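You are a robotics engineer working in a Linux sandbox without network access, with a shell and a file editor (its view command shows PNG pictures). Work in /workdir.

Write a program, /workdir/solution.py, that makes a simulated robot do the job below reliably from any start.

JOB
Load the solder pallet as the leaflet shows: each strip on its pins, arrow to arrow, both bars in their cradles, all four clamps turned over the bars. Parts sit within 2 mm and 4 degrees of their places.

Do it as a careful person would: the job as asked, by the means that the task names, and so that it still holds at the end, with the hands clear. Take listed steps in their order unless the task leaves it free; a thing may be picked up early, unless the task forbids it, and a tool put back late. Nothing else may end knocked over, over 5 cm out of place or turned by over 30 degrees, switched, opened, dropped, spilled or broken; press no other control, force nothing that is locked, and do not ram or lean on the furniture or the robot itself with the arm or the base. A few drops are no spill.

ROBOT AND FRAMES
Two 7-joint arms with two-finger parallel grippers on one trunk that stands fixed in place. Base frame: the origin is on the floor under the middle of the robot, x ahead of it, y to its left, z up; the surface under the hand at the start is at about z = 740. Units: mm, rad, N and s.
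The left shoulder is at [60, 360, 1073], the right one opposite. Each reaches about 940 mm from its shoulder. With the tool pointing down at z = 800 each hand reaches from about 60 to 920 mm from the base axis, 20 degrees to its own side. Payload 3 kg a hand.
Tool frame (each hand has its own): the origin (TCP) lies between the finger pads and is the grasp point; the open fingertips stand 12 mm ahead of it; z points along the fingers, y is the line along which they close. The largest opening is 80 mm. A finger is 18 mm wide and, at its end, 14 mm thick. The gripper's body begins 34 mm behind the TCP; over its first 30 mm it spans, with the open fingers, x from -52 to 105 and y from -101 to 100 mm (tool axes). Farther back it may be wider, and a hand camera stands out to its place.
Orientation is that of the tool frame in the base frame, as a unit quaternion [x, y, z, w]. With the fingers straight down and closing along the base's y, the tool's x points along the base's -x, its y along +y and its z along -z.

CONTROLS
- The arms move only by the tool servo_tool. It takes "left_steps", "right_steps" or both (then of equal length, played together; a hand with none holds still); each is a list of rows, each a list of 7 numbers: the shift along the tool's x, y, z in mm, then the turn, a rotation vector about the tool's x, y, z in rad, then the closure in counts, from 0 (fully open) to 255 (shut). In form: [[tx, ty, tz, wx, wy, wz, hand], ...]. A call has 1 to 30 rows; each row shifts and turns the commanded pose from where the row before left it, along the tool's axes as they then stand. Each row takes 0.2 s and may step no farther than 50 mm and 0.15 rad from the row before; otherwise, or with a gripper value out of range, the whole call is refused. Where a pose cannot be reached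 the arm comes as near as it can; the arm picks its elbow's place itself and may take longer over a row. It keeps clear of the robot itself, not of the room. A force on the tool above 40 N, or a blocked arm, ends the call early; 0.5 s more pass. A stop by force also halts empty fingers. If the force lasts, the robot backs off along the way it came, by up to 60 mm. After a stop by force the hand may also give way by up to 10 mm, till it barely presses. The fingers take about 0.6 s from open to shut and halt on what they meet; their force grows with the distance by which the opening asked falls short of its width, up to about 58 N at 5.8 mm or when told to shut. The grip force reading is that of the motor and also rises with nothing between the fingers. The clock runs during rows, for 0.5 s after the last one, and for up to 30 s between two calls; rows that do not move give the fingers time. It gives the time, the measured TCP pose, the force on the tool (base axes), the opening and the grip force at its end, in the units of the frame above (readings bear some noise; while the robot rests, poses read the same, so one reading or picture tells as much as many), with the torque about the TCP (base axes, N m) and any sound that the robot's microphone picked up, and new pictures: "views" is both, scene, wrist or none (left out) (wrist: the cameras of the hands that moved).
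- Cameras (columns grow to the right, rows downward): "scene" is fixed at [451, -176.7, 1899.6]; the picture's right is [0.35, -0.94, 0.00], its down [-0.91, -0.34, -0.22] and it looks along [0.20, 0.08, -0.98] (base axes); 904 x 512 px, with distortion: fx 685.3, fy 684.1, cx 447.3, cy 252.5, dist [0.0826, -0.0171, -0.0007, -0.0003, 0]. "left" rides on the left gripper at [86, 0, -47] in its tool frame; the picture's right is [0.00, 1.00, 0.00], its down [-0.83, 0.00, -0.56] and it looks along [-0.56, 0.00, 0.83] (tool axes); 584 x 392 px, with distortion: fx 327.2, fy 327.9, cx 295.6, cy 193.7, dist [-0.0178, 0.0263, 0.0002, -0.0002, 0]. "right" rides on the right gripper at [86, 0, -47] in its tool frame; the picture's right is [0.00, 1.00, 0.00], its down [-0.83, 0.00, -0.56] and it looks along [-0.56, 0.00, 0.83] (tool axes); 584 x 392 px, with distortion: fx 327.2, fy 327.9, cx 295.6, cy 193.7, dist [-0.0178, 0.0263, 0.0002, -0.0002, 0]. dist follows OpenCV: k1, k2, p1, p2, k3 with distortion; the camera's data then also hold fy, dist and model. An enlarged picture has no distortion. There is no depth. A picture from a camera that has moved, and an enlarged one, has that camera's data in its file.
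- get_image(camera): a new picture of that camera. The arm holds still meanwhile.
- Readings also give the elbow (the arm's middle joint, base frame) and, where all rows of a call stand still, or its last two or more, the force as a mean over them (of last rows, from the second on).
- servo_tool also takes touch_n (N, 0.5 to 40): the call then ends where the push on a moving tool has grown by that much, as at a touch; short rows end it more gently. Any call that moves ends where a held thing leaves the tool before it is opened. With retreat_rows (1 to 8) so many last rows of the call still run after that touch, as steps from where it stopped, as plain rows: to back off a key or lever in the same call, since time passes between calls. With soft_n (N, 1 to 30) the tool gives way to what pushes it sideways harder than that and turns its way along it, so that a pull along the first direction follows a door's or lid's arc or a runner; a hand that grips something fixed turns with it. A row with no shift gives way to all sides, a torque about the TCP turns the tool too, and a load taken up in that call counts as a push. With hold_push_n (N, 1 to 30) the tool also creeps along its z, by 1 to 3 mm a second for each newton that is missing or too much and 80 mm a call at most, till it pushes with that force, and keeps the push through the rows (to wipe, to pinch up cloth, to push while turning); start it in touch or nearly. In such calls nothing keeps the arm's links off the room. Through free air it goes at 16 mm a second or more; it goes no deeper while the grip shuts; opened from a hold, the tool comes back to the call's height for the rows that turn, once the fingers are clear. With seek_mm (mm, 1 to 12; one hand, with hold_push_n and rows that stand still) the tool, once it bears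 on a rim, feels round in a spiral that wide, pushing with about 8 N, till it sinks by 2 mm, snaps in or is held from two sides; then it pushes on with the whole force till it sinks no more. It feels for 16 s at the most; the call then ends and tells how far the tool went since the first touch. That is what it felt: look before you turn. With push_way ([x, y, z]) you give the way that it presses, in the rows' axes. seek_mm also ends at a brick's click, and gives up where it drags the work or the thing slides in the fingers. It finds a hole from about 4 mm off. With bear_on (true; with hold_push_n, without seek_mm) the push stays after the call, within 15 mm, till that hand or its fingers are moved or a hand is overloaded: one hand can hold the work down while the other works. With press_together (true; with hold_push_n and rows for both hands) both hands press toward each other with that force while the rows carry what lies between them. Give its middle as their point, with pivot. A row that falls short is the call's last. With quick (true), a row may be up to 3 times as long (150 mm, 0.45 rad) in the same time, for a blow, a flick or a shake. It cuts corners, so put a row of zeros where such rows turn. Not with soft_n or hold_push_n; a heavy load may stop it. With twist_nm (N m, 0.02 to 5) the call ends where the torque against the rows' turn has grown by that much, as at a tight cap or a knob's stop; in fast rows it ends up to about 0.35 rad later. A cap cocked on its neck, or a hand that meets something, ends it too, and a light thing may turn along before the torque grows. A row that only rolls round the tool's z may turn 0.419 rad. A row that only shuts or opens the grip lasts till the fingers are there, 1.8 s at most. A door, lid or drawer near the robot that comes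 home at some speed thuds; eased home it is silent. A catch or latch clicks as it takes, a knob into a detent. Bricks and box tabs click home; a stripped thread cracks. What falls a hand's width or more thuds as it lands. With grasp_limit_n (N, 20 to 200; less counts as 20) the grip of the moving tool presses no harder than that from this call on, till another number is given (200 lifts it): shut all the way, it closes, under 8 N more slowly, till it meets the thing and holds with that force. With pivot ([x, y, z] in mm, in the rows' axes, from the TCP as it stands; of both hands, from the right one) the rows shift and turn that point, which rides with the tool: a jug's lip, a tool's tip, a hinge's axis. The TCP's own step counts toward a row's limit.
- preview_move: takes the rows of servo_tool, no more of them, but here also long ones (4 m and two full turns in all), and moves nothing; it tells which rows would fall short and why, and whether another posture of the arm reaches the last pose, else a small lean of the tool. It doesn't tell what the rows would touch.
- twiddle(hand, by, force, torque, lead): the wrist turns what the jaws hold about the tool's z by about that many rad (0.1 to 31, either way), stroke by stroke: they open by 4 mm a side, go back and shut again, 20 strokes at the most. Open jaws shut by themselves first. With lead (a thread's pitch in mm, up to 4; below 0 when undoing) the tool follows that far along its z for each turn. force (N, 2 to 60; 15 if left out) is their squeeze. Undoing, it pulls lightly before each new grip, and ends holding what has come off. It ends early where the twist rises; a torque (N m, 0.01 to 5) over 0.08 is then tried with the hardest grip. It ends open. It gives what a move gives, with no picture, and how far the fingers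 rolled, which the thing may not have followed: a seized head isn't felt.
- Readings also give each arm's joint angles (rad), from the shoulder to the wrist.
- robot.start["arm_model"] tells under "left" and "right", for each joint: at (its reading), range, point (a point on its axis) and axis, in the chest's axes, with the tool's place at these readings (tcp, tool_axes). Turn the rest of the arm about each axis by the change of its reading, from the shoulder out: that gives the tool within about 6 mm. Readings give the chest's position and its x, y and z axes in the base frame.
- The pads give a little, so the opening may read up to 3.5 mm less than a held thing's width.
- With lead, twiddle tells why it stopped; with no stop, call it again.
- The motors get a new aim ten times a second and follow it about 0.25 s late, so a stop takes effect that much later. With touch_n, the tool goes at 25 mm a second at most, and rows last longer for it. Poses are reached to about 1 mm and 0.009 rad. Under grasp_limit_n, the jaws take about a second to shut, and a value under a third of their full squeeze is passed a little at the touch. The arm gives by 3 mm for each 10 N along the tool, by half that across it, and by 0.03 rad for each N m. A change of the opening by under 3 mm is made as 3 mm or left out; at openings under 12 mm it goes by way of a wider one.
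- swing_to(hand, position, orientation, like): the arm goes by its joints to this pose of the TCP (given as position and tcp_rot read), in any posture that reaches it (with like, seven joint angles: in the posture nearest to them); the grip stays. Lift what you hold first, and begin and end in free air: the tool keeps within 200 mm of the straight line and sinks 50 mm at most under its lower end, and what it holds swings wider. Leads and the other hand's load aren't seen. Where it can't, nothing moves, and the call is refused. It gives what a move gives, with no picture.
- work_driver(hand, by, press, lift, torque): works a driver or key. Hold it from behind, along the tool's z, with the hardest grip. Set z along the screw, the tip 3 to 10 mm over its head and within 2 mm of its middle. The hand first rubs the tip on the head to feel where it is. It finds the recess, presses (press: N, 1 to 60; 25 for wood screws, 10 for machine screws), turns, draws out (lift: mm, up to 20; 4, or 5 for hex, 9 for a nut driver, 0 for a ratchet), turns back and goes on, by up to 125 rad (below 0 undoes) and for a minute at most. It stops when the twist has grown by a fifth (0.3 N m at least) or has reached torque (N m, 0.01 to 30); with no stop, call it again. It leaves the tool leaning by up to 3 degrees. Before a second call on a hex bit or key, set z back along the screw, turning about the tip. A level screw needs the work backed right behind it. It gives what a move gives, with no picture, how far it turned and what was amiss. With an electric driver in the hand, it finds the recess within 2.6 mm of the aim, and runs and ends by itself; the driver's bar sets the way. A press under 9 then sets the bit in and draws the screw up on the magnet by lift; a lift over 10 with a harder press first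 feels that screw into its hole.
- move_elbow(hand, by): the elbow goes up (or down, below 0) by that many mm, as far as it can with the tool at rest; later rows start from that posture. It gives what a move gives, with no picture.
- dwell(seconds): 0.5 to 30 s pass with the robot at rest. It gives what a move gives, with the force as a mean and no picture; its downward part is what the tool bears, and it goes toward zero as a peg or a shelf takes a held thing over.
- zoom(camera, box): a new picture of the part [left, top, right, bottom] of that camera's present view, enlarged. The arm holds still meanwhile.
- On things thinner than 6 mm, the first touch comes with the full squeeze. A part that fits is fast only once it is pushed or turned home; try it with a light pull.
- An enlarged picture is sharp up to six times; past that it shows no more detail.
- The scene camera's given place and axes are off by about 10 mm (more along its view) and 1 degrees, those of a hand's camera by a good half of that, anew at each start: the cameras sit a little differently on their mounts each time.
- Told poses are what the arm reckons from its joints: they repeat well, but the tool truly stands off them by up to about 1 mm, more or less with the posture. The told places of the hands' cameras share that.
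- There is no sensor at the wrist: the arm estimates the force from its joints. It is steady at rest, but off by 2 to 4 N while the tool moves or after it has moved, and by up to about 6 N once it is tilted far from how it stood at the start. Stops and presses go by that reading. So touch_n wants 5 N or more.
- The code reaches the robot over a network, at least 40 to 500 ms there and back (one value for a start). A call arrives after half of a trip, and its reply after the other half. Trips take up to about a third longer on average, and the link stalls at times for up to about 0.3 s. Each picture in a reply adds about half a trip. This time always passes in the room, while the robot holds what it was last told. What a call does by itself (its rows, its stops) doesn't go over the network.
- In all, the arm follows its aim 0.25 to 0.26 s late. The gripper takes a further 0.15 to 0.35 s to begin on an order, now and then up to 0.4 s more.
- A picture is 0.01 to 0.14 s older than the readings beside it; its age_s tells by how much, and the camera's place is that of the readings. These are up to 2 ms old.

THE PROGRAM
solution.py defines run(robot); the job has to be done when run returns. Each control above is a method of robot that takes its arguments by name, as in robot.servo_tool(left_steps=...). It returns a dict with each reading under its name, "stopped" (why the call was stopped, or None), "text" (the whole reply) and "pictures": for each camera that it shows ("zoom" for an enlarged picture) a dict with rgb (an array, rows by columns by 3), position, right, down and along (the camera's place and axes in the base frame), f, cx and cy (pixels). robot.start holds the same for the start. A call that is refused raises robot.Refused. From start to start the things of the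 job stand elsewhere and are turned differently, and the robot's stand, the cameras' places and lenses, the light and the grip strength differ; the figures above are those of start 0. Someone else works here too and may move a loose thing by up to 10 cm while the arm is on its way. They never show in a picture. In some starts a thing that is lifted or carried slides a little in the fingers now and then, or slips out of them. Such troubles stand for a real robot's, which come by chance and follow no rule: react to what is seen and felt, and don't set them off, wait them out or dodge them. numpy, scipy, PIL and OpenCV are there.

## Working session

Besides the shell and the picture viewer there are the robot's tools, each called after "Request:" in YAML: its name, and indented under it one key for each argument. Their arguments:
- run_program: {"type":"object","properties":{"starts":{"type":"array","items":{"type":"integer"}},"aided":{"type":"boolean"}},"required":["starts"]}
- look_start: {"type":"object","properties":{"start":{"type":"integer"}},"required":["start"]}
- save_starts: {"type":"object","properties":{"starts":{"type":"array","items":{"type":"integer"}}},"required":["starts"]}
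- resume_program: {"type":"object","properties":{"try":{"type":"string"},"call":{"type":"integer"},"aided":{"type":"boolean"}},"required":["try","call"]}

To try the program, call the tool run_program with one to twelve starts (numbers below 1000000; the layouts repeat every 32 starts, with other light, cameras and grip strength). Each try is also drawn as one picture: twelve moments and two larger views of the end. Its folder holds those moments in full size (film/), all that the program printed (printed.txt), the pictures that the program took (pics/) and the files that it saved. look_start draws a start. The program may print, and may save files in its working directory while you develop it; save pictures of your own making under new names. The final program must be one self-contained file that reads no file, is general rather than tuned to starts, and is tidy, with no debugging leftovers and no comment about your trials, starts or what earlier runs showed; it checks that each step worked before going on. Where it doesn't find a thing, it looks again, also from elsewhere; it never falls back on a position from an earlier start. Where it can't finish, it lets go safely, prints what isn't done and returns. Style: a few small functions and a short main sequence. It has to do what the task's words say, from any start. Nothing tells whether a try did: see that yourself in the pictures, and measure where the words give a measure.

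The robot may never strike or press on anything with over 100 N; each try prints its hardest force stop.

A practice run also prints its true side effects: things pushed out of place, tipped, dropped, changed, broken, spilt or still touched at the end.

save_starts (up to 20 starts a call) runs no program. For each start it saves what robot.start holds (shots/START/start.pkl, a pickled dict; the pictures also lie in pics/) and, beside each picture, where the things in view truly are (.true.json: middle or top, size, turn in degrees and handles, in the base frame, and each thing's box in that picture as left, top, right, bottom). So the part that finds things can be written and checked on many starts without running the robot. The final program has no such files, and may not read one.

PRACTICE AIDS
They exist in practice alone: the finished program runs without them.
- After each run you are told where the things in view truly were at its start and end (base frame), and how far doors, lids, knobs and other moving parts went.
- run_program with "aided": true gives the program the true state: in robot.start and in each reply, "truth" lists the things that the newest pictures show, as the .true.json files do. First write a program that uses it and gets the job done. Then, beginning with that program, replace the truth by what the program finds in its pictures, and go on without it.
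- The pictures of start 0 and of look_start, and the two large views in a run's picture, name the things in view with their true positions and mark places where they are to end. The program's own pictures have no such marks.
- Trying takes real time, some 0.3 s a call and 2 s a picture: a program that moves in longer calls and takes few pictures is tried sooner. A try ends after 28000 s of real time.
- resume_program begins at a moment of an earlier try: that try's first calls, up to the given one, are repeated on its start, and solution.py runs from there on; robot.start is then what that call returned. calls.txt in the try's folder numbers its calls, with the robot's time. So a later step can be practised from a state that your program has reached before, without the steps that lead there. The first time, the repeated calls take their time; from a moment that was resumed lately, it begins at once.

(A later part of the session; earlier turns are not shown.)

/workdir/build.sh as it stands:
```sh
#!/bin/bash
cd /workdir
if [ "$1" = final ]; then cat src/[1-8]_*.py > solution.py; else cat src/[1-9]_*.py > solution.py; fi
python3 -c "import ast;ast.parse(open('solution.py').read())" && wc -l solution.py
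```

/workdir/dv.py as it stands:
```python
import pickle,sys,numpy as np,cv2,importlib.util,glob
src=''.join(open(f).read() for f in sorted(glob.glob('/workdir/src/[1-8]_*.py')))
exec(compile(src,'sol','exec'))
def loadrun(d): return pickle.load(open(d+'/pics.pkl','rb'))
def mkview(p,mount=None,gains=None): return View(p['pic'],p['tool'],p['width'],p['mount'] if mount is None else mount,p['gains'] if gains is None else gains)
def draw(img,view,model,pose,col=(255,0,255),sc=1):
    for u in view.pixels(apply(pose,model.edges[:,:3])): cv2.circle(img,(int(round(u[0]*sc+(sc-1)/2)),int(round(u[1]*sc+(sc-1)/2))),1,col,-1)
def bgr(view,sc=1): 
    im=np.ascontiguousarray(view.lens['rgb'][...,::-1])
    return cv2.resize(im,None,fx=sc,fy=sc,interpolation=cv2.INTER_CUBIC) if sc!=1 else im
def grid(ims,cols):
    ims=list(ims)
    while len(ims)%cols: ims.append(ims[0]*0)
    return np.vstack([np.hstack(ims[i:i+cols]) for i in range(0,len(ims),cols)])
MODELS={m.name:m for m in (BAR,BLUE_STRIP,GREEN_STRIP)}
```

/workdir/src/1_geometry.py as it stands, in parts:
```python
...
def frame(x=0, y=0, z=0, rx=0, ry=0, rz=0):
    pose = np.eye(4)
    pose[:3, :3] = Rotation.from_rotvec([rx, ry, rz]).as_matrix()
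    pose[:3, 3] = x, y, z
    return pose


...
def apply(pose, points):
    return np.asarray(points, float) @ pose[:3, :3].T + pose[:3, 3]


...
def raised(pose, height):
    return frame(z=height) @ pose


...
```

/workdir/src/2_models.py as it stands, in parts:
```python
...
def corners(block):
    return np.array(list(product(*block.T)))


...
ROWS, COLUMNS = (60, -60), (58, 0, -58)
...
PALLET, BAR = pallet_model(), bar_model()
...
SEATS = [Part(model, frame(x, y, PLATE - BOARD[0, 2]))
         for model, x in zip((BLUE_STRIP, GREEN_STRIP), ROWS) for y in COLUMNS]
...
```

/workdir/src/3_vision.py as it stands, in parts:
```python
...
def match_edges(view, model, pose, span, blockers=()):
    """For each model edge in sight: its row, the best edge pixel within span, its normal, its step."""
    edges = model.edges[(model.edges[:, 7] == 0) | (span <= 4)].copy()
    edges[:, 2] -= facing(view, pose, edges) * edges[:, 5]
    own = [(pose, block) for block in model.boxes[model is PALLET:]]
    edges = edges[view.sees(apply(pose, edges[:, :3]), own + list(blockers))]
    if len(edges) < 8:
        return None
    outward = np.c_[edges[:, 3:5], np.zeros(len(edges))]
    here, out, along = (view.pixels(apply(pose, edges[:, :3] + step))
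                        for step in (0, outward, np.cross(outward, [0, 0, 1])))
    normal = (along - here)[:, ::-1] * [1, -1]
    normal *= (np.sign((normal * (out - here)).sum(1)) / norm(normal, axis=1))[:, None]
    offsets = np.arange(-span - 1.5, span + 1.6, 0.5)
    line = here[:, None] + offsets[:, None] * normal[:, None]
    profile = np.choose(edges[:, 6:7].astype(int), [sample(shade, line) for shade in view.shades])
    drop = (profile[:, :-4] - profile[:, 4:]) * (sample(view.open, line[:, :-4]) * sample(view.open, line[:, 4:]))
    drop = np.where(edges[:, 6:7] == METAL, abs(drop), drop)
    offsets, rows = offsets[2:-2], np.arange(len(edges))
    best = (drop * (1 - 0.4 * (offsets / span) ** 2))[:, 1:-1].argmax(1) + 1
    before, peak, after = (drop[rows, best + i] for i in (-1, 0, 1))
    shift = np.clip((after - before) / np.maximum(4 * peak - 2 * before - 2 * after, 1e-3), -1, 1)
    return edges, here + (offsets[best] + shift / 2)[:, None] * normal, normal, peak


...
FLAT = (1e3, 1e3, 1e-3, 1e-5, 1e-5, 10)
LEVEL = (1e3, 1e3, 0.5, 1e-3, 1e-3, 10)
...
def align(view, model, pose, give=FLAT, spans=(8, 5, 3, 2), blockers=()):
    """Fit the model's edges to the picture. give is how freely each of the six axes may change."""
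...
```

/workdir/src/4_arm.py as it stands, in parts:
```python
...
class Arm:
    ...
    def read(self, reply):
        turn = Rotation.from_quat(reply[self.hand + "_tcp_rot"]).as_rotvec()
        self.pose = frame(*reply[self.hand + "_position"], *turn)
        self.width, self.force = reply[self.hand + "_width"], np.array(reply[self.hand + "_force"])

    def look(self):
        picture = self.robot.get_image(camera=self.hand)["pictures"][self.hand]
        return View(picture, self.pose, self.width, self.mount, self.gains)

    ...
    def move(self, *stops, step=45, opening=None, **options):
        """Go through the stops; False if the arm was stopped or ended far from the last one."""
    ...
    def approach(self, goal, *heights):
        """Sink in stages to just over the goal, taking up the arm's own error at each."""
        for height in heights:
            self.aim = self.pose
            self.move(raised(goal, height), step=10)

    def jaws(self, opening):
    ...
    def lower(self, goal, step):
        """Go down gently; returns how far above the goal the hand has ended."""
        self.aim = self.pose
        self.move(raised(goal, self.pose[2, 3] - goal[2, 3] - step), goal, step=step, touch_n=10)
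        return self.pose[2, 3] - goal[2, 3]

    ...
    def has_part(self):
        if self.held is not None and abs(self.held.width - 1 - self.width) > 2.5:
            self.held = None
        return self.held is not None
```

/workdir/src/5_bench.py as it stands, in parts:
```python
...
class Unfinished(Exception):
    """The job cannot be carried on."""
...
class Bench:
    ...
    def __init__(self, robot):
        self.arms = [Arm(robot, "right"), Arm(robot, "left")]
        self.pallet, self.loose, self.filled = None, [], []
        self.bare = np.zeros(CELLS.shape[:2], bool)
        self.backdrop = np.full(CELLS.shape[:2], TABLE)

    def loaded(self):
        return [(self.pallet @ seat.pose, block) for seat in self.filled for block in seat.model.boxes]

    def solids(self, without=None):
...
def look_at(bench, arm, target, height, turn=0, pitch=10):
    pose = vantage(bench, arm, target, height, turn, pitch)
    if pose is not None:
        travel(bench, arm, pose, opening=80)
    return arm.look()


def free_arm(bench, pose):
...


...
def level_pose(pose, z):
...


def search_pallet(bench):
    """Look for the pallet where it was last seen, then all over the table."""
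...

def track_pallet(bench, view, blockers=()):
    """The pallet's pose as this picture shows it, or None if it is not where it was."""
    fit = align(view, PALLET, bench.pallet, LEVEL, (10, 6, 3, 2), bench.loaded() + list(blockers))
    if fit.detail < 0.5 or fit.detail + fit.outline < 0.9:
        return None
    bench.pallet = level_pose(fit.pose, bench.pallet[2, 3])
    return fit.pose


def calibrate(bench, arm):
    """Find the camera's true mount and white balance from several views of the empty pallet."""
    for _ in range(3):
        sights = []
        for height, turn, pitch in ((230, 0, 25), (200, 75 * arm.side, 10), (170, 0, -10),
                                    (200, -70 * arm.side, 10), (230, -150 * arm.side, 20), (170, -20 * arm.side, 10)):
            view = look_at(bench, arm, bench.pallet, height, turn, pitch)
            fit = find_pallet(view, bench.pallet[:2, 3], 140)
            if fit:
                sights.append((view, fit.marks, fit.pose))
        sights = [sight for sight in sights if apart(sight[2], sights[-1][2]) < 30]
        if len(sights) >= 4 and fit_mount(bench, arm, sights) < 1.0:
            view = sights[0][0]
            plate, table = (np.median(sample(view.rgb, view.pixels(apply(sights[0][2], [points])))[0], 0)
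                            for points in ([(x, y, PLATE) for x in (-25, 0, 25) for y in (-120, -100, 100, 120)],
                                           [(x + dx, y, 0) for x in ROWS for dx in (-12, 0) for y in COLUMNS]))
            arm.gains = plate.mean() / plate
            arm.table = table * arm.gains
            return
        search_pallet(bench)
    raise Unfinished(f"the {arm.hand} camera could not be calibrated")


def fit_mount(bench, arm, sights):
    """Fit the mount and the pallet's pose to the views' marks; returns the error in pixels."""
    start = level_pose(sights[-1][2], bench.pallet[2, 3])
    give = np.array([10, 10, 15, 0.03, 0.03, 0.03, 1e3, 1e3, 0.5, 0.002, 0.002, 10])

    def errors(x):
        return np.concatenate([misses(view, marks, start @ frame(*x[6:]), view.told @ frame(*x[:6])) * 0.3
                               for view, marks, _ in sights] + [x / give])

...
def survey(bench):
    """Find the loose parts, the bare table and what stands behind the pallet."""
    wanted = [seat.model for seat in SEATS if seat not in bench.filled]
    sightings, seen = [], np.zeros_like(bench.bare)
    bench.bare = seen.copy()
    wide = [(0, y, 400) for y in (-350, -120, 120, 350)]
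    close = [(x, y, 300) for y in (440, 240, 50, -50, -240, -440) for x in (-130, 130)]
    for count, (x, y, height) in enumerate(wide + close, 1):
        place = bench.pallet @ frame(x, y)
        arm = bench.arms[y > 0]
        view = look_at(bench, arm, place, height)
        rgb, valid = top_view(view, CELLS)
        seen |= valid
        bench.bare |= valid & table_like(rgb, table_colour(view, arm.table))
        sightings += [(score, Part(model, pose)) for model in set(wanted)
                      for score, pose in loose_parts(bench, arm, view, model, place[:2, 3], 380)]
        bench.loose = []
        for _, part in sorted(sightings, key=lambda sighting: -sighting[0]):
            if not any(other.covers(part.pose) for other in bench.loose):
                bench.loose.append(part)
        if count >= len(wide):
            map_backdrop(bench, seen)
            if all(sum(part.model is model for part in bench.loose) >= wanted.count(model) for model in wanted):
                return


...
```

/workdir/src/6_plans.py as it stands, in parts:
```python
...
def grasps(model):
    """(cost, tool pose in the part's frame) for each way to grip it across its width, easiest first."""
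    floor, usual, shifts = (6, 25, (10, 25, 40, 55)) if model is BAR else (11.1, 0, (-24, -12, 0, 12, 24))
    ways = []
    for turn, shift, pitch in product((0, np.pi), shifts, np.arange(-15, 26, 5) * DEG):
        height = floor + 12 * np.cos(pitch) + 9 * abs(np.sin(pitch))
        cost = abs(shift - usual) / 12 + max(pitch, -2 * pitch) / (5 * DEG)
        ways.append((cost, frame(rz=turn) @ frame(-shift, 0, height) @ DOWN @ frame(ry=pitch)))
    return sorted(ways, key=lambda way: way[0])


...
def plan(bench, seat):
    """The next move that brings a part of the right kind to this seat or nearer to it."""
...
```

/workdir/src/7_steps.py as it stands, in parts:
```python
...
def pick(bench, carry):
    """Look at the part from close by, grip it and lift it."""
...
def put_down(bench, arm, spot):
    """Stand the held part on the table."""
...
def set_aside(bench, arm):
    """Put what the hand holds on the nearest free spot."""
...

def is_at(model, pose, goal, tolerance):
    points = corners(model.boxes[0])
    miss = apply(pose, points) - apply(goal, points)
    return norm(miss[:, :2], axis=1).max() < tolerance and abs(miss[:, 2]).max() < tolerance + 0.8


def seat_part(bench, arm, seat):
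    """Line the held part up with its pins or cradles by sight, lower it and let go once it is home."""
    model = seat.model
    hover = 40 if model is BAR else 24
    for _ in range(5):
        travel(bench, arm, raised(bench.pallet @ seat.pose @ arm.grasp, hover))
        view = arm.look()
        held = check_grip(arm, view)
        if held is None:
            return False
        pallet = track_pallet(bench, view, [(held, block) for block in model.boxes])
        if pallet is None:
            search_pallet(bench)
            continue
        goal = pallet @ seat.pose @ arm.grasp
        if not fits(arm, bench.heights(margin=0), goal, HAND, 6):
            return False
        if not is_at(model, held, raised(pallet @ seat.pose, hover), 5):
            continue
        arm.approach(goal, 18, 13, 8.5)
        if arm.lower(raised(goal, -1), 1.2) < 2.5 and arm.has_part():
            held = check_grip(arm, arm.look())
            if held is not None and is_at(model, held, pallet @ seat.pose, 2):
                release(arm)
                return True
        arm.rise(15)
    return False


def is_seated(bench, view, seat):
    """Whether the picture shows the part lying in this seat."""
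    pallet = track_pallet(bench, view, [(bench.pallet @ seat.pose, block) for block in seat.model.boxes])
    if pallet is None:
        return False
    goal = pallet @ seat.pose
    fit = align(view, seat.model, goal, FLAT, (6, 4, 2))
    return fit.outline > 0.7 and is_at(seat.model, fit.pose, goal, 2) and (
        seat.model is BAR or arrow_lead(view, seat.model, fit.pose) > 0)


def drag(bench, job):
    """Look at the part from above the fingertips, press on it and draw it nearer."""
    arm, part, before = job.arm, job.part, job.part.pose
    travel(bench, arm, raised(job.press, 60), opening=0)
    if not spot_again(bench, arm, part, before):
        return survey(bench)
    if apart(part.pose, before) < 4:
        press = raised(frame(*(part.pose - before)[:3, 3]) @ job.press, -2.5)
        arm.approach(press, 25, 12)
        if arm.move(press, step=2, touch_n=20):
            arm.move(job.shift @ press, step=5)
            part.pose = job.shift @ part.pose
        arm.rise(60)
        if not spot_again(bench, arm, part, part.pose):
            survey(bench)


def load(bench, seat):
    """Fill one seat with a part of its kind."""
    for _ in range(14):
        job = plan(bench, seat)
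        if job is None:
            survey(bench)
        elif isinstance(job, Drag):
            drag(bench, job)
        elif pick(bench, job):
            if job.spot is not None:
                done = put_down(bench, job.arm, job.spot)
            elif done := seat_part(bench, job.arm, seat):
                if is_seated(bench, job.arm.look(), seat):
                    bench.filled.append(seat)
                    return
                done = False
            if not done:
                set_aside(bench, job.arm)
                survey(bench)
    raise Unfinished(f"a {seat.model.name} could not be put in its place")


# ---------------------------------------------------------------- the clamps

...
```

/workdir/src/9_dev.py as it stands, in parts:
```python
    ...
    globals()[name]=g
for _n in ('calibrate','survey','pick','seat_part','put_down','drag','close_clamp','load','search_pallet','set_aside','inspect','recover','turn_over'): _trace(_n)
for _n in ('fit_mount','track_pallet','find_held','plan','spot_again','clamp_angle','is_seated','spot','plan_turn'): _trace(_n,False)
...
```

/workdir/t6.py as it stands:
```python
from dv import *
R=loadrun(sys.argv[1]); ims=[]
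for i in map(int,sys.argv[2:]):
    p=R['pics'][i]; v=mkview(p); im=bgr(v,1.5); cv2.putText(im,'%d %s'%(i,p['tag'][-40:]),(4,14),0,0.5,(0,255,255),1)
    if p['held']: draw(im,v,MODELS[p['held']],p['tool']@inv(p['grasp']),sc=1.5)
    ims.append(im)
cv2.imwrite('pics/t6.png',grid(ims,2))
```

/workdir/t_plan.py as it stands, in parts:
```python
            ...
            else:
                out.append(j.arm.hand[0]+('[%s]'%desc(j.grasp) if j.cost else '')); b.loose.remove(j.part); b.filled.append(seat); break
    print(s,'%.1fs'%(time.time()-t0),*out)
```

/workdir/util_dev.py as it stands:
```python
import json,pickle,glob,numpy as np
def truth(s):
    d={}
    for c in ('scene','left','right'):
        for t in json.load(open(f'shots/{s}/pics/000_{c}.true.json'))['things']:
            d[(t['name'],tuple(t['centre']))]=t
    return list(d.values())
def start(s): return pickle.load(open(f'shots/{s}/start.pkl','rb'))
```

```bash
cd /workdir && python3 t6.py runs/011_start30 18 20 36 37 && cp pics/t6.png pics/a.png; python3 t6.py runs/011_start2 68 69 && cp pics/t6.png pics/b.png; python3 t6.py runs/011_start13 36 35;  python3 - <<'EOF'
import cv2,numpy as np
a=[cv2.imread('/workdir/pics/%s.png'%n) for n in ('a','b','t6')]
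cv2.imwrite('/workdir/pics/t6.png',cv2.resize(np.vstack(a),None,fx=.75,fy=.75,interpolation=cv2.INTER_AREA))
EOF
grep -v '^ *\.[0-9]* .* t [0-9.]* $\|err\|pic ' runs/011_start2/log.txt | sed -n '/>load  bar.60/,$p' | head -70 | cut -c1-150; grep -v '^ *\.[0-9]* .* t [0-9.]* $\|err' runs/011_start9/log.txt | sed -n '/>load  green strip.-60.0 -58/,$p' | head -40 | cut -c1-150
```

```text
>load  bar[60.0 0.0 19.0 h90.0 t0.0]
  <plan Carry(right bar[756.2 -583.4 739.7 h15.3 t0.0] [-25.0 0.0 18.0 h0.0 t0.0] c0.0 None) 0.0s
  >pick  Carry(right bar[756.2 -583.4 739.7 h15.3 t0.0] [-25.0 0.0 18.0 h0.0 t0.0] c0.0 None)
    <spot_again True 0.3s
  <pick True 0.3s
  >seat_part  right bar[60.0 0.0 19.0 h90.0 t0.0]
      fit bar [724.2 -177.2 798.3 h90.3 t0.5] 0.69 0.91 20 1643
    <find_held [724.2 -177.2 798.3 h90.3 t0.5] 0.1s
    slide bar [7.52, -0.58, -0.01, -0.03, 0.53, -0.15]
      fit pallet [665.0 -170.6 739.7 h0.2 t0.0] 0.70 0.95 55 6857
    <track_pallet [665.0 -170.6 739.7 h0.2 t0.0] 0.0s
      fit bar [724.7 -169.6 798.1 h90.3 t0.4] 0.75 0.95 21 2308
    <find_held [724.7 -169.6 798.1 h90.3 t0.4] 0.1s
    slide bar [-0.15, 0.04, 0.18, -0.01, -0.06, 0.12]
      fit pallet [665.2 -170.6 739.7 h0.3 t0.0] 0.67 0.98 57 7385
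    <track_pallet [665.2 -170.6 739.7 h0.3 t0.0] 0.0s
      fit bar [725.7 -170.1 759.0 h90.2 t0.7] 0.76 0.91 20 2440
    <find_held [725.7 -170.1 759.0 h90.2 t0.7] 0.1s
    slide bar [-0.19, -0.17, 0.35, -0.02, 0.25, -0.09]
  <seat_part True 0.4s
      fit pallet [665.1 -170.4 739.8 h0.3 t0.0] 0.60 1.00 50 6381
    <track_pallet [665.1 -170.4 739.8 h0.3 t0.0] 0.0s
    fit bar [725.3 -169.8 758.8 h90.2 t0.0] 0.91 0.52 23 8070
  <is_seated True 0.1s
<load None 0.8s
>load  bar[-60.0 0.0 19.0 h90.0 t0.0]
  <plan Carry(left bar[740.6 241.6 739.7 h6.3 t0.0] [25.0 -0.0 18.0 h180.0 t0.0] c0.0 None) 0.0s
  >pick  Carry(left bar[740.6 241.6 739.7 h6.3 t0.0] [25.0 -0.0 18.0 h180.0 t0.0] c0.0 None)
    <spot_again True 0.4s
  <pick True 0.4s
  >seat_part  left bar[-60.0 0.0 19.0 h90.0 t0.0]
      fit bar [607.0 -171.4 799.3 h90.7 t0.7] 1.00 0.82 36 6023
    <find_held [607.0 -171.4 799.3 h90.7 t0.7] 0.1s
    slide bar [-0.74, 0.34, -0.67, 0.04, -0.58, -0.17]
      fit pallet [665.2 -169.6 740.1 h-0.0 t0.0] 0.55 0.70 16 2285
    <track_pallet [665.2 -169.6 740.1 h-0.0 t0.0] 0.1s
      fit bar [605.1 -168.4 799.2 h90.4 t0.2] 0.93 0.75 33 5371
    <find_held [605.1 -168.4 799.2 h90.4 t0.2] 0.1s
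    slide bar [0.46, 0.22, -0.15, 0.03, 0.14, -0.11]
      fit pallet [665.5 -170.1 740.1 h-0.0 t0.0] 0.72 1.00 20 3338
    <track_pallet [665.5 -170.1 740.1 h-0.0 t0.0] 0.1s
      fit bar [605.5 -170.9 760.5 h90.0 t1.1] 0.98 0.77 34 5946
    <find_held [605.5 -170.9 760.5 h90.0 t1.1] 0.1s
    slide bar [-0.14, 0.0, -0.4, -0.01, -0.42, 0.16]
      fit bar [605.1 -170.2 799.1 h90.2 t0.7] 0.93 0.75 33 5221
    <find_held [605.1 -170.2 799.1 h90.2 t0.7] 0.1s
    slide bar [0.06, 0.01, -0.33, 0.01, -0.26, -0.05]
      fit pallet [665.2 -165.9 740.0 h-0.0 t0.0] 0.74 0.30 6 1548
    <track_pallet None 0.0s
    >search_pallet 
    <search_pallet  0.3s
      fit bar [604.3 -170.2 798.8 h90.7 t0.2] 0.93 0.82 36 5946
    <find_held [604.3 -170.2 798.8 h90.7 t0.2] 0.1s
    slide bar [-0.08, 0.14, -0.19, 0.01, -0.08, 0.05]
      fit pallet [665.4 -165.8 740.0 h-0.0 t0.0] 0.80 0.24 6 1859
    <track_pallet None 0.0s
    >search_pallet 
    <search_pallet  0.3s
      fit bar [604.6 -170.0 798.4 h90.9 t0.4] 1.00 0.80 35 5680
    <find_held [604.6 -170.0 798.4 h90.9 t0.4] 0.1s
    slide bar [0.07, -0.13, -0.1, -0.0, -0.08, -0.07]
      fit pallet [665.3 -165.7 739.9 h-0.1 t0.0] 0.80 0.29 6 1679
    <track_pallet None 0.0s
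    >search_pallet 
    <search_pallet  0.3s
  <seat_part False 1.7s
  >set_aside  left
    >put_down  left [540.0 300.0 739.7 h60.0 t0.0]
        fit bar [537.3 299.6 764.6 h60.6 t0.5] 1.00 0.73 32 4995
      <find_held [537.3 299.6 764.6 h60.6 t0.5] 0.1s
>load  green strip[-60.0 -58.0 2.8 h0.0 t0.0]
  <plan Carry(right green strip[806.9 -412.2 740.3 h173.9 t0.0] [0.0 0.0 23.1 h0.0 t0.0] c0.0 None) 0.0s
  >pick  Carry(right green strip[806.9 -412.2 740.3 h173.9 t0.0] [0.0 0.0 23.1 h0.0 t0.0] c0.0 None)
      pic 63
    <spot_again True 0.1s
  <pick True 0.2s
  >seat_part  right green strip[-60.0 -58.0 2.8 h0.0 t0.0]
    pic 64
      fit green strip [605.0 -276.5 764.7 h-1.0 t1.6] 0.97 0.61 43 2123
    <find_held [605.0 -276.5 764.7 h-1.0 t1.6] 0.0s
    slide green strip [-0.8, 0.83, 2.41, 0.02, 1.62, 0.49]
      fit pallet [663.1 -223.1 740.1 h-0.2 t0.0] 0.44 0.29 8 658
    <track_pallet None 0.1s
    >search_pallet 
      pic 65
    <search_pallet  0.3s
    pic 66
      fit green strip [604.3 -277.6 767.5 h-0.2 t0.2] 0.97 0.59 41 1883
    <find_held [604.3 -277.6 767.5 h-0.2 t0.2] 0.0s
    slide green strip [0.02, -0.36, -0.0, 0.0, 0.0, 0.21]
      fit pallet [665.6 -220.4 740.6 h-0.8 t0.0] 0.30 0.97 31 2374
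    <track_pallet [665.6 -220.4 740.6 h-0.8 t0.0] 0.0s
    .232 r [603.7 -278.5 787.1 h0.1 t1.5] w 0.00 F [-0.5, 0.9, 0.2] j [-0.1, 0.5, 0.2, 2.2, -0.3, 0.4, 0.3] t 483.60 STOP stopped in row 2 (right hand
    .235 r [604.3 -277.2 771.5 h-0.2 t1.7] w 0.00 F [-0.8, -0.2, 1.0] j [-0.1, 0.6, 0.2, 2.2, -0.3, 0.4, 0.4] t 488.90 STOP stopped in row 11 (right h
    pic 67
  <seat_part False 0.6s
  >set_aside  right
  <set_aside None 0.0s
  >survey 
    pic 68
    pic 69
    pic 70
    pic 71
    pic 72
    pic 73
    pic 74
    pic 75
    pic 76
    pic 77
    pic 78
```

View /workdir/pics/t6.png

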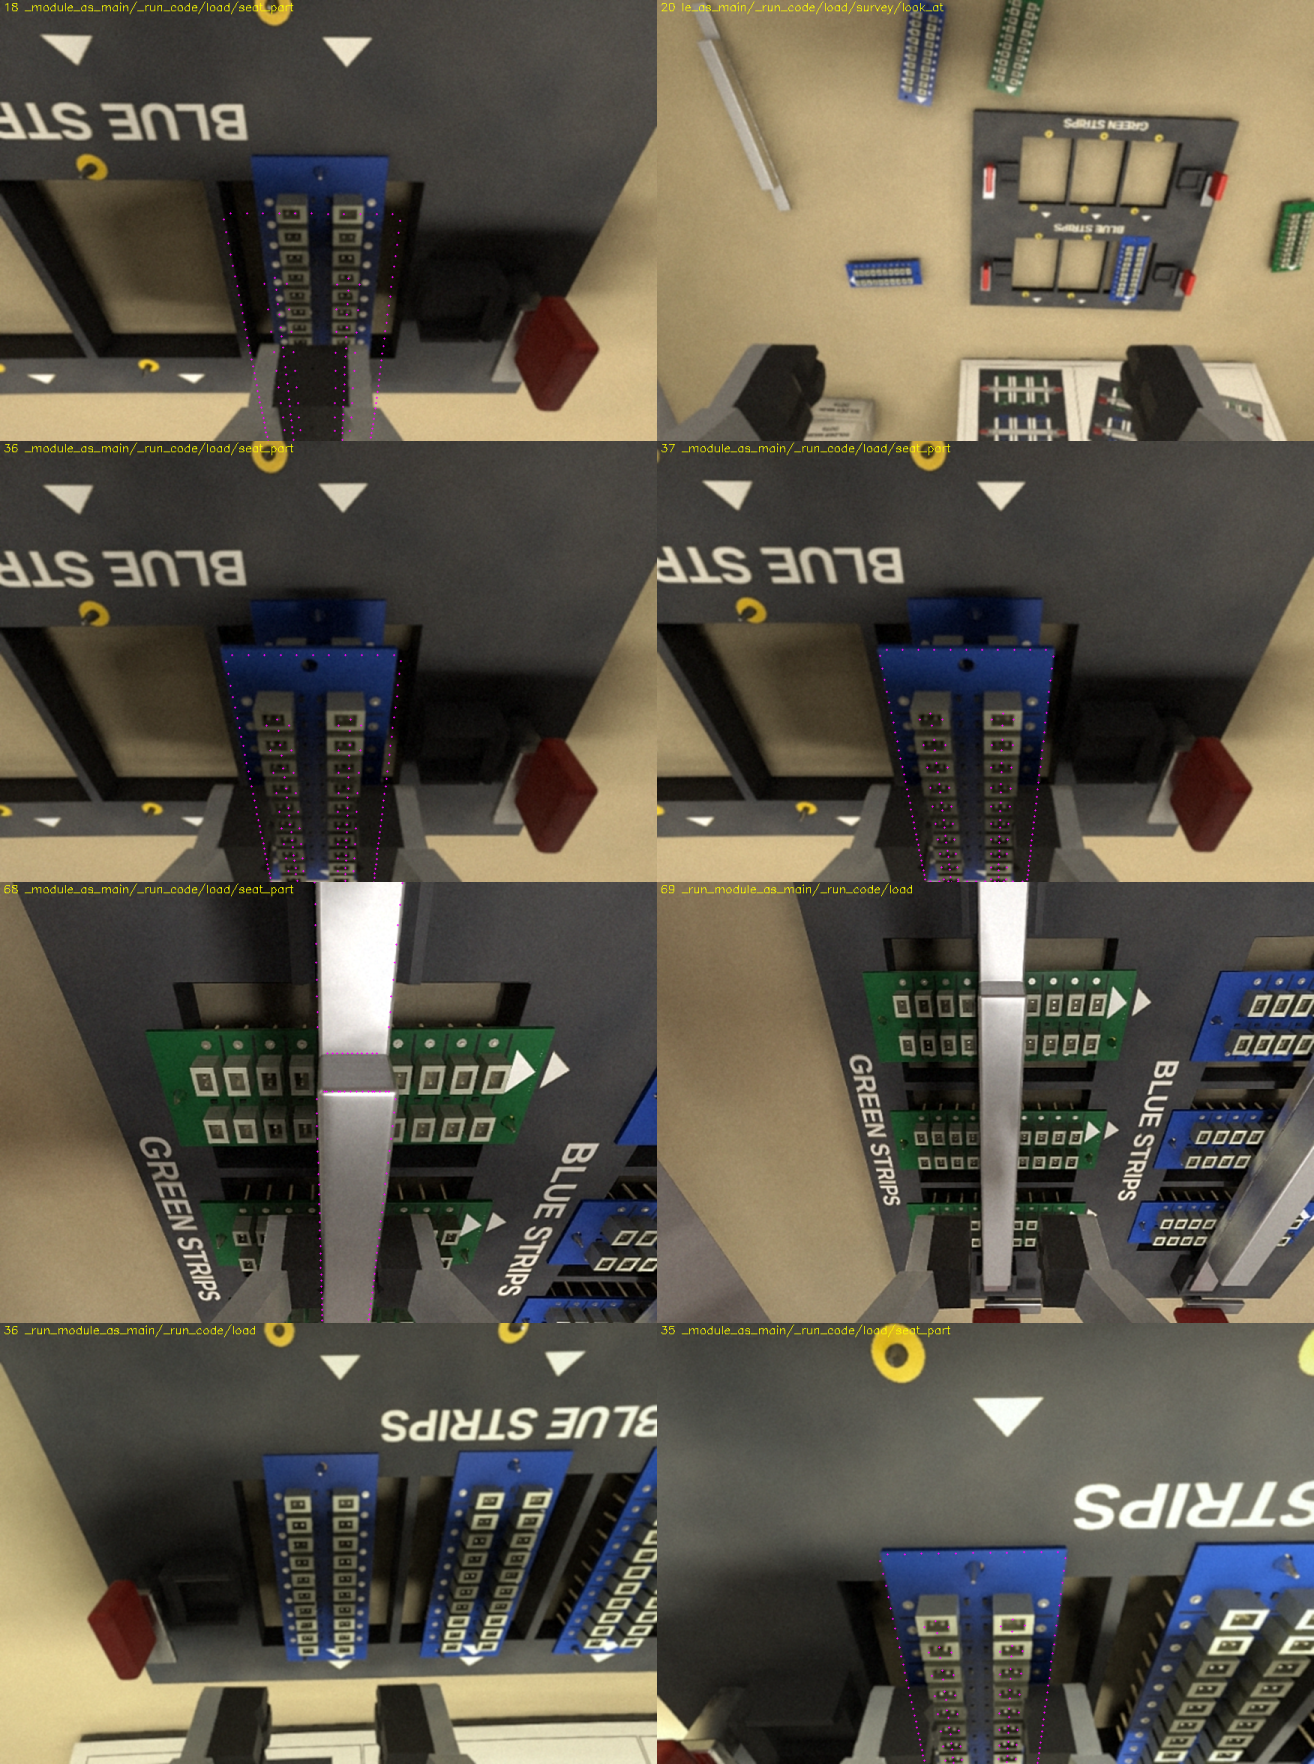

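```bash
cd /workdir && for s in 2 9 13 30; do echo == $s $(grep -c '<pick True' runs/011_start$s/log.txt) picks; grep -B3 'held thing' runs/011_start$s/log.txt | grep '^ *\.' | cut -c1-190 | head -24;  grep -n slide runs/011_start$s/log.txt | python3 -c "
import sys,re
for l in sys.stdin:
    v=eval(l[l.index('['):])
    if max(map(abs,v))>1.9: print(l.strip())
"; done; cat runs/011_start9/printed.txt; grep -n -i 'slip\|slid\|moved' runs/011_start9/calls.txt | head -5; head -c 600 runs/011_start9/calls.txt
```

```text
== 2 9 picks
337:    slide bar [7.52, -0.58, -0.01, -0.03, 0.53, -0.15]
496:    slide bar [3.98, 0.05, -0.03, 0.01, -0.14, 0.1]
== 9 7 picks
    .232 r [603.7 -278.5 787.1 h0.1 t1.5] w 0.00 F [-0.5, 0.9, 0.2] j [-0.1, 0.5, 0.2, 2.2, -0.3, 0.4, 0.3] t 483.60 STOP stopped in row 2 (right hand): the held thing left the tool; the com
397:    slide green strip [-1.93, 0.84, 0.21, -0.02, -0.15, 0.93]
439:    slide green strip [-0.8, 0.83, 2.41, 0.02, 1.62, 0.49]
== 13 3 picks
== 30 13 picks
    .45 r [737.9 23.8 788.0 h-42.5 t0.1] w 20.50 F [-2.7, 0.9, -1.3] j [0.5, 1.1, 0.0, 1.0, -0.1, 1.0, 1.3] t 117.50 
    .46 r [675.7 -163.5 789.8 h0.2 t0.3] w 0.00 F [-0.6, -0.2, 1.6] j [0.2, 0.7, 0.2, 1.8, -0.2, 0.6, 0.4] t 121.30 STOP stopped in row 14 (right hand): the held thing left the tool; the com
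    .179 r [674.7 -162.7 776.5 h-0.1 t0.1] w 20.50 F [-0.2, -1.3, 3.0] j [0.3, 0.7, 0.1, 1.8, -0.1, 0.6, 0.4] t 396.00 
    .180 r [674.8 -162.2 776.4 h-0.1 t0.1] w 20.50 F [-1.5, -0.7, 0.1] j [0.3, 0.7, 0.1, 1.8, -0.1, 0.6, 0.4] t 398.10 STOP stopped in row 6 (right hand): the force on the tool changed by as
    .181 r [674.2 -161.3 791.3 h-0.1 t0.1] w 0.00 F [-0.9, -0.6, -1.0] j [0.3, 0.7, 0.1, 1.8, -0.1, 0.6, 0.4] t 399.70 STOP stopped in row 3 (right hand): the held thing left the tool; the c
1411:      slide blue strip [0.01, 1.05, 0.07, -0.03, -3.09, 0.1]
1484:    slide blue strip [-0.67, -0.07, 0.22, 0.0, -2.65, 0.13]
1514:    slide blue strip [-1.52, 0.0, 1.25, 0.02, -8.75, -0.07]
1612:    slide blue strip [-1.13, -0.19, -0.08, 0.05, -6.17, -0.13]
Not done: a green strip could not be put in its place
1 3.3 s servo_tool
2 5.8 s servo_tool
3 6.0 s get_image
4 9.7 s servo_tool
5 14.4 s servo_tool
6 14.6 s get_image
7 18.1 s servo_tool
8 18.3 s get_image
9 21.8 s servo_tool
10 22.0 s get_image
11 25.9 s servo_tool
12 26.1 s get_image
13 31.0 s servo_tool
14 31.2 s get_image
15 37.2 s servo_tool
16 37.4 s get_image
17 42.7 s servo_tool
18 46.4 s servo_tool
19 46.7 s get_image
20 51.1 s servo_tool
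21 51.3 s get_image
22 55.7 s servo_tool
23 55.9 s get_image
24 60.4 s servo_tool
25 60.6 s get_image
26 65.0 s servo_tool
27 65.2 s get_image
28 71.5 s servo_tool
29 71.7 s get_image
30 75.5 s servo_t
```

```bash
cd /workdir && python3 - <<'EOF'
p='src/3_vision.py'; s=open(p).read()
s=s.replace("model.boxes[model is PALLET:]]","model.boxes[bool(model.cutouts):]]")
open(p,'w').write(s)

p='src/5_bench.py'; s=open(p).read()
old=s[s.index('def track_pallet'):s.index('def calibrate')]
s=s.replace(old,'''def track_pallet(bench, view, blockers=()):
    """The pallet's pose as this picture shows it and its strips, or None if it is not where it was."""
    strips = [seat.model.edges + np.pad(seat.pose[:3, 3], (0, 5)) for seat in bench.filled if seat.model is not BAR]
    model = replace(PALLET, edges=np.vstack([PALLET.edges, *strips]))
    fits = [align(view, model, bench.pallet, LEVEL, spans, bench.loaded() + list(blockers))
            for spans in ((4, 3, 2), (12, 6, 3, 2))]
    fit = max(fits, key=lambda fit: fit.evidence)
    if fit.detail < 0.5 or fit.detail + fit.outline < 1.0:
        return None
    bench.pallet = level_pose(fit.pose, bench.pallet[2, 3])
    return fit.pose


def is_at(model, pose, goal, tolerance):
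    points = corners(model.boxes[0])
    miss = apply(pose, points) - apply(goal, points)
    return norm(miss[:, :2], axis=1).max() < tolerance and abs(miss[:, 2]).max() < tolerance + 0.8


def is_seated(bench, view, pallet, seat):
    """Whether the picture shows a part of the right kind lying in this seat."""
    goal = pallet @ seat.pose
    fit = align(view, seat.model, goal, FLAT, (4, 3, 2), bench.loaded(without=seat))
    return fit.outline > 0.7 and fit.detail > 0.4 and is_at(seat.model, fit.pose, goal, 1.8)


def check_seats(bench):
    """Look at each row of the pallet and note which seats are filled."""
    search_pallet(bench)
    for row in ROWS:
        place = bench.pallet @ frame(row)
        view = look_at(bench, free_arm(bench, place), place, 190, pitch=20)
        pallet = track_pallet(bench, view)
        for seat in reversed(SEATS) if pallet is not None else ():
            if seat.pose[0, 3] == row:
                bench.filled = [other for other in bench.filled if other is not seat]
                bench.filled += [seat] * is_seated(bench, view, pallet, seat)


''')
s=s.replace('''    def loaded(self):
        return [(self.pallet @ seat.pose, block) for seat in self.filled for block in seat.model.boxes]
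''','''    def loaded(self, without=None):
        return [(self.pallet @ seat.pose, block) for seat in self.filled if seat is not without
                for block in seat.model.boxes]
''')
s=s.replace('''    wanted = [seat.model for seat in SEATS if seat not in bench.filled]
''','''    check_seats(bench)
    wanted = [seat.model for seat in SEATS if seat not in bench.filled]
''')
open(p,'w').write(s)

p='src/7_steps.py'; s=open(p).read()
old=s[s.index('def is_at('):s.index('def seat_part')]
s=s.replace(old,'')
old=s[s.index('def is_seated('):s.index('def drag(')]
s=s.replace(old,'')
old=s[s.index('def load('):s.index('# ---------------------------------------------------------------- the clamps')]
s=s.replace(old,'''def carry_on(bench, carry, seat):
    """Take the part in the hand to its spot or its seat; False if that went wrong."""
    if carry.spot is not None:
        return put_down(bench, carry.arm, carry.spot)
    if seat_part(bench, carry.arm, seat):
        view = carry.arm.look()
        pallet = track_pallet(bench, view, [(bench.pallet @ seat.pose, block) for block in seat.model.boxes])
        if pallet is not None and is_seated(bench, view, pallet, seat):
            bench.filled.append(seat)
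    return seat in bench.filled


def load(bench, seat):
    """Fill one seat with a part of its kind."""
    mishaps = 0
    while seat not in bench.filled:
        if mishaps > 3:
            raise Unfinished(f"a {seat.model.name} could not be put in its place")
        job = plan(bench, seat)
        mishaps += 0.3
        if job is None:
            mishaps += 1
            survey(bench)
        elif isinstance(job, Drag):
            drag(bench, job)
        elif pick(bench, job) and not carry_on(bench, job, seat):
            mishaps += 1
            set_aside(bench, job.arm)
            survey(bench)


''')
s=s.replace('''        arm.approach(goal, 18, 13, 8.5)
        if arm.lower(raised(goal, -1), 1.2) < 2.5 and arm.has_part():
''','''        arm.approach(goal, 18, 13, 8.5)
        if not arm.has_part():
            return False
        if arm.lower(raised(goal, -1), 1.2) < 2.5 and arm.has_part():
''')
open(p,'w').write(s)
p='src/4_arm.py'; s=open(p).read()
s=s.replace('''            self.move(raised(goal, height), step=10)
''','''            if not self.move(raised(goal, height), step=10):
                return
''')
open(p,'w').write(s)
p='src/6_plans.py'; s=open(p).read()
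s=s.replace("else (11.1, 0,","else (10.6, 0,")
open(p,'w').write(s)
p='src/9_dev.py'; s=open(p).read()
s=s.replace("'set_aside',","'set_aside','check_seats',")
open(p,'w').write(s)
EOF
./build.sh
cat > lg.sh <<'EOF'
#!/bin/bash
# brief log
grep -v '^ *\.[0-9]* .* t [0-9.]* $\|^ *err\|^ *fit \|^ *pic ' $1/log.txt | cut -c1-${2:-170}
EOF
chmod +x lg.sh
```

```text
1231 solution.py
```

Request:
run_program:
  starts: [13,30]

```text
start 13: the program crashed; ended at 82 s after 33 calls; force stops 0; side effects: none; picture: runs/012_start13/film.png
truly, at the start (base frame, mm): green socket strip middle [646.0, 84.0, 748.0], turned 164.0 degrees; green socket strip middle [669.0, -358.0, 748.0], turned -146.0 degrees; green socket strip middle [725.0, 215.0, 748.0], turned -80.0 degrees; blue socket strip middle [507.0, -530.0, 748.0], turned -98.0 degrees; blue socket strip middle [530.0, 83.0, 748.0], turned -46.0 degrees; blue socket strip middle [768.0, -350.0, 748.0], turned 16.0 degrees; hold-down bar middle [627.0, 256.0, 749.0], turned 101.0 degrees; hold-down bar middle [724.0, -458.0, 749.0], turned -10.0 degrees; front right turn clamp middle [608.0, -239.0, 774.0], turned to 0.0 degrees (shut 0.0, open 90.0); front left turn clamp middle [608.0, -1.0, 774.0], turned to 0.0 degrees (shut 0.0, open 90.0); black solder pallet middle [665.0, -120.0, 752.0], turned -90.0 degrees; back right turn clamp middle [728.0, -239.0, 774.0], turned to 0.0 degrees (shut 0.0, open 90.0); back left turn clamp middle [728.0, -1.0, 774.0], turned to 0.0 degrees (shut 0.0, open 90.0); leaflet middle [938.0, -108.0, 873.0], turned -89.0 degrees
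truly, at the end (base frame, mm): green socket strip middle [646.0, 84.0, 748.0], turned 164.0 degrees; green socket strip middle [669.0, -358.0, 748.0], turned -146.0 degrees; green socket strip middle [725.0, 215.0, 748.0], turned -80.0 degrees; blue socket strip middle [507.0, -530.0, 748.0], turned -98.0 degrees; blue socket strip middle [530.0, 83.0, 748.0], turned -46.0 degrees; blue socket strip middle [768.0, -350.0, 748.0], turned 16.0 degrees; hold-down bar middle [627.0, 256.0, 749.0], turned 101.0 degrees; hold-down bar middle [724.0, -458.0, 749.0], turned -10.0 degrees; black solder pallet middle [665.0, -120.0, 752.0], turned -90.0 degrees; back left turn clamp middle [728.0, -1.0, 774.0], turned to 0.0 degrees (shut 0.0, open 90.0); back right turn clamp middle [728.0, -239.0, 774.0], turned to 0.0 degrees (shut 0.0, open 90.0); front left turn clamp middle [608.0, -1.0, 774.0], turned to 0.0 degrees (shut 0.0, open 90.0); front right turn clamp middle [608.0, -239.0, 774.0], turned to 0.0 degrees (shut 0.0, open 90.0); leaflet middle [938.0, -108.0, 873.0], turned -89.0 degrees; white stock box middle [1013.0, -450.0, 794.0], turned -88.0 degrees; white stock box middle [1010.0, -450.0, 758.0], turned -93.0 degrees
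truly, parts that move: front right turn clamp turns from 0 (shut) to 90 (open) degrees: 0 at the start, 0 to 0 on the way, 0 at the end; front left turn clamp turns from 0 (shut) to 90 (open) degrees: 0 at the start, 0 to 0 on the way, 0 at the end; back right turn clamp turns from 0 (shut) to 90 (open) degrees: 0 at the start, 0 to 0 on the way, 0 at the end; back left turn clamp turns from 0 (shut) to 90 (open) degrees: 0 at the start, 0 to 0 on the way, 0 at the end
Traceback (most recent call last):
  File "solution.py", line 1227, in run
    try: _run(_Robot(robot))
         ~~~~^^^^^^^^^^^^^^^
  File "solution.py", line 1145, in run
    survey(bench)
    ~~~~~~^^^^^^^
  File "solution.py", line 1179, in g
    try: r=f(*a,**k)
           ~^^^^^^^^
  File "solution.py", line 758, in survey
    check_seats(bench)
    ~~~~~~~~~~~^^^^^^^
  File "solution.py", line 1179, in g
    try: r=f(*a,**k)
           ~^^^^^^^^
  File "solution.py", line 707, in check_seats
    bench.filled += [seat] * is_seated(bench, view, pallet, seat)
                    ~~~~~~~^~~~~~~~~~~~~~~~~~~~~~~~~~~~~~~~~~~~~~
TypeError: can't multiply sequence by non-int of type 'numpy.bool'

start 30: the program crashed; ended at 86 s after 33 calls; force stops 0; side effects: none; picture: runs/012_start30/film.png
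truly, at the start (base frame, mm): green socket strip middle [452.0, 35.0, 748.0], turned -36.0 degrees; green socket strip middle [429.0, -319.0, 748.0], turned -101.0 degrees; green socket strip middle [626.0, 25.0, 748.0], turned -80.0 degrees; blue socket strip middle [442.0, -410.0, 748.0], turned -101.0 degrees; blue socket strip middle [738.0, 25.0, 748.0], turned -133.0 degrees; blue socket strip middle [695.0, -466.0, 748.0], turned -175.0 degrees; hold-down bar middle [543.0, 212.0, 749.0], turned 22.0 degrees; hold-down bar middle [511.0, -596.0, 749.0], turned 10.0 degrees; front left turn clamp middle [558.0, -101.0, 774.0], turned to 0.0 degrees (shut 0.0, open 90.0); front right turn clamp middle [558.0, -339.0, 774.0], turned to 0.0 degrees (shut 0.0, open 90.0); black solder pallet middle [615.0, -220.0, 752.0], turned -90.0 degrees; back left turn clamp middle [678.0, -101.0, 774.0], turned to 0.0 degrees (shut 0.0, open 90.0); back right turn clamp middle [678.0, -339.0, 774.0], turned to 0.0 degrees (shut 0.0, open 90.0)
truly, at the end (base frame, mm): green socket strip middle [452.0, 35.0, 748.0], turned -36.0 degrees; green socket strip middle [429.0, -319.0, 748.0], turned -101.0 degrees; green socket strip middle [626.0, 25.0, 748.0], turned -80.0 degrees; blue socket strip middle [442.0, -410.0, 748.0], turned -101.0 degrees; blue socket strip middle [738.0, 25.0, 748.0], turned -133.0 degrees; blue socket strip middle [695.0, -466.0, 748.0], turned -175.0 degrees; hold-down bar middle [543.0, 212.0, 749.0], turned 22.0 degrees; hold-down bar middle [511.0, -596.0, 749.0], turned 10.0 degrees; black solder pallet middle [615.0, -220.0, 752.0], turned -90.0 degrees; back left turn clamp middle [678.0, -101.0, 774.0], turned to 0.0 degrees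 (shut 0.0, open 90.0); back right turn clamp middle [678.0, -339.0, 774.0], turned to 0.0 degrees (shut 0.0, open 90.0); front left turn clamp middle [558.0, -101.0, 774.0], turned to 0.0 degrees (shut 0.0, open 90.0); front right turn clamp middle [558.0, -339.0, 774.0], turned to 0.0 degrees (shut 0.0, open 90.0); leaflet middle [930.0, -157.0, 873.0], turned -89.0 degrees; sealed lead carton middle [692.0, 716.0, 1000.0], turned -87.0 degrees; white stock box middle [963.0, -550.0, 794.0], turned -87.0 degrees
truly, parts that move: front left turn clamp turns from 0 (shut) to 90 (open) degrees: 0 at the start, 0 to 0 on the way, 0 at the end; front right turn clamp turns from 0 (shut) to 90 (open) degrees: 0 at the start, 0 to 0 on the way, 0 at the end; back left turn clamp turns from 0 (shut) to 90 (open) degrees: 0 at the start, 0 to 0 on the way, 0 at the end; back right turn clamp turns from 0 (shut) to 90 (open) degrees: 0 at the start, 0 to 0 on the way, 0 at the end
Traceback (most recent call last):
  File "solution.py", line 1227, in run
    try: _run(_Robot(robot))
         ~~~~^^^^^^^^^^^^^^^
  File "solution.py", line 1145, in run
    survey(bench)
    ~~~~~~^^^^^^^
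  File "solution.py", line 1179, in g
    try: r=f(*a,**k)
           ~^^^^^^^^
  File "solution.py", line 758, in survey
    check_seats(bench)
    ~~~~~~~~~~~^^^^^^^
  File "solution.py", line 1179, in g
    try: r=f(*a,**k)
           ~^^^^^^^^
  File "solution.py", line 707, in check_seats
    bench.filled += [seat] * is_seated(bench, view, pallet, seat)
                    ~~~~~~~^~~~~~~~~~~~~~~~~~~~~~~~~~~~~~~~~~~~~~
TypeError: can't multiply sequence by non-int of type 'numpy.bool'
```

```bash
cd /workdir && python3 - <<'EOF'
p='src/5_bench.py'; s=open(p).read()
s=s.replace('''                bench.filled = [other for other in bench.filled if other is not seat]
                bench.filled += [seat] * is_seated(bench, view, pallet, seat)
''','''                bench.filled.discard(seat)
                if is_seated(bench, view, pallet, seat):
                    bench.filled.add(seat)
''')
s=s.replace("self.pallet, self.loose, self.filled = None, [], []","self.pallet, self.loose, self.filled = None, [], set()")
open(p,'w').write(s)
EOF
sed -i 's/bench.filled.append(seat)/bench.filled.add(seat)/' src/7_steps.py; sed -i 's/b.filled.append(seat)/b.filled.add(seat)/' t_plan.py; ./build.sh
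```

```text
1232 solution.py
```

Request:
run_program:
  starts: [13]

```text
start 13: the program ran to its end; ended at 762 s after 346 calls; force stops 0; side effects: none; picture: runs/013_start13/film.png
truly, at the start (base frame, mm): green socket strip middle [646.0, 84.0, 748.0], turned 164.0 degrees; green socket strip middle [669.0, -358.0, 748.0], turned -146.0 degrees; green socket strip middle [725.0, 215.0, 748.0], turned -80.0 degrees; blue socket strip middle [507.0, -530.0, 748.0], turned -98.0 degrees; blue socket strip middle [530.0, 83.0, 748.0], turned -46.0 degrees; blue socket strip middle [768.0, -350.0, 748.0], turned 16.0 degrees; hold-down bar middle [627.0, 256.0, 749.0], turned 101.0 degrees; hold-down bar middle [724.0, -458.0, 749.0], turned -10.0 degrees; front right turn clamp middle [608.0, -239.0, 774.0], turned to 0.0 degrees (shut 0.0, open 90.0); front left turn clamp middle [608.0, -1.0, 774.0], turned to 0.0 degrees (shut 0.0, open 90.0); black solder pallet middle [665.0, -120.0, 752.0], turned -90.0 degrees; back right turn clamp middle [728.0, -239.0, 774.0], turned to 0.0 degrees (shut 0.0, open 90.0); back left turn clamp middle [728.0, -1.0, 774.0], turned to 0.0 degrees (shut 0.0, open 90.0); leaflet middle [938.0, -108.0, 873.0], turned -89.0 degrees
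truly, at the end (base frame, mm): green socket strip middle [605.0, -62.0, 751.0], turned -90.0 degrees; green socket strip middle [605.0, -120.0, 751.0], turned -90.0 degrees; green socket strip middle [725.0, 215.0, 748.0], turned -80.0 degrees; blue socket strip middle [725.0, -178.0, 751.0], turned -90.0 degrees; blue socket strip middle [725.0, -62.0, 751.0], turned -90.0 degrees; blue socket strip middle [725.0, -120.0, 751.0], turned -90.0 degrees; hold-down bar middle [627.0, 256.0, 749.0], turned 101.0 degrees; hold-down bar middle [724.0, -458.0, 749.0], turned -10.0 degrees; front right turn clamp middle [608.0, -239.0, 774.0], turned to 0.0 degrees (shut 0.0, open 90.0)
truly, parts that move: front right turn clamp turns from 0 (shut) to 90 (open) degrees: 0 at the start, 0 to 0 on the way, 0 at the end; front left turn clamp turns from 0 (shut) to 90 (open) degrees: 0 at the start, 0 to 0 on the way, 0 at the end; back right turn clamp turns from 0 (shut) to 90 (open) degrees: 0 at the start, 0 to 0 on the way, 0 at the end; back left turn clamp turns from 0 (shut) to 90 (open) degrees: 0 at the start, 0 to 0 on the way, 0 at the end
Not done: a green strip could not be put in its place
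```

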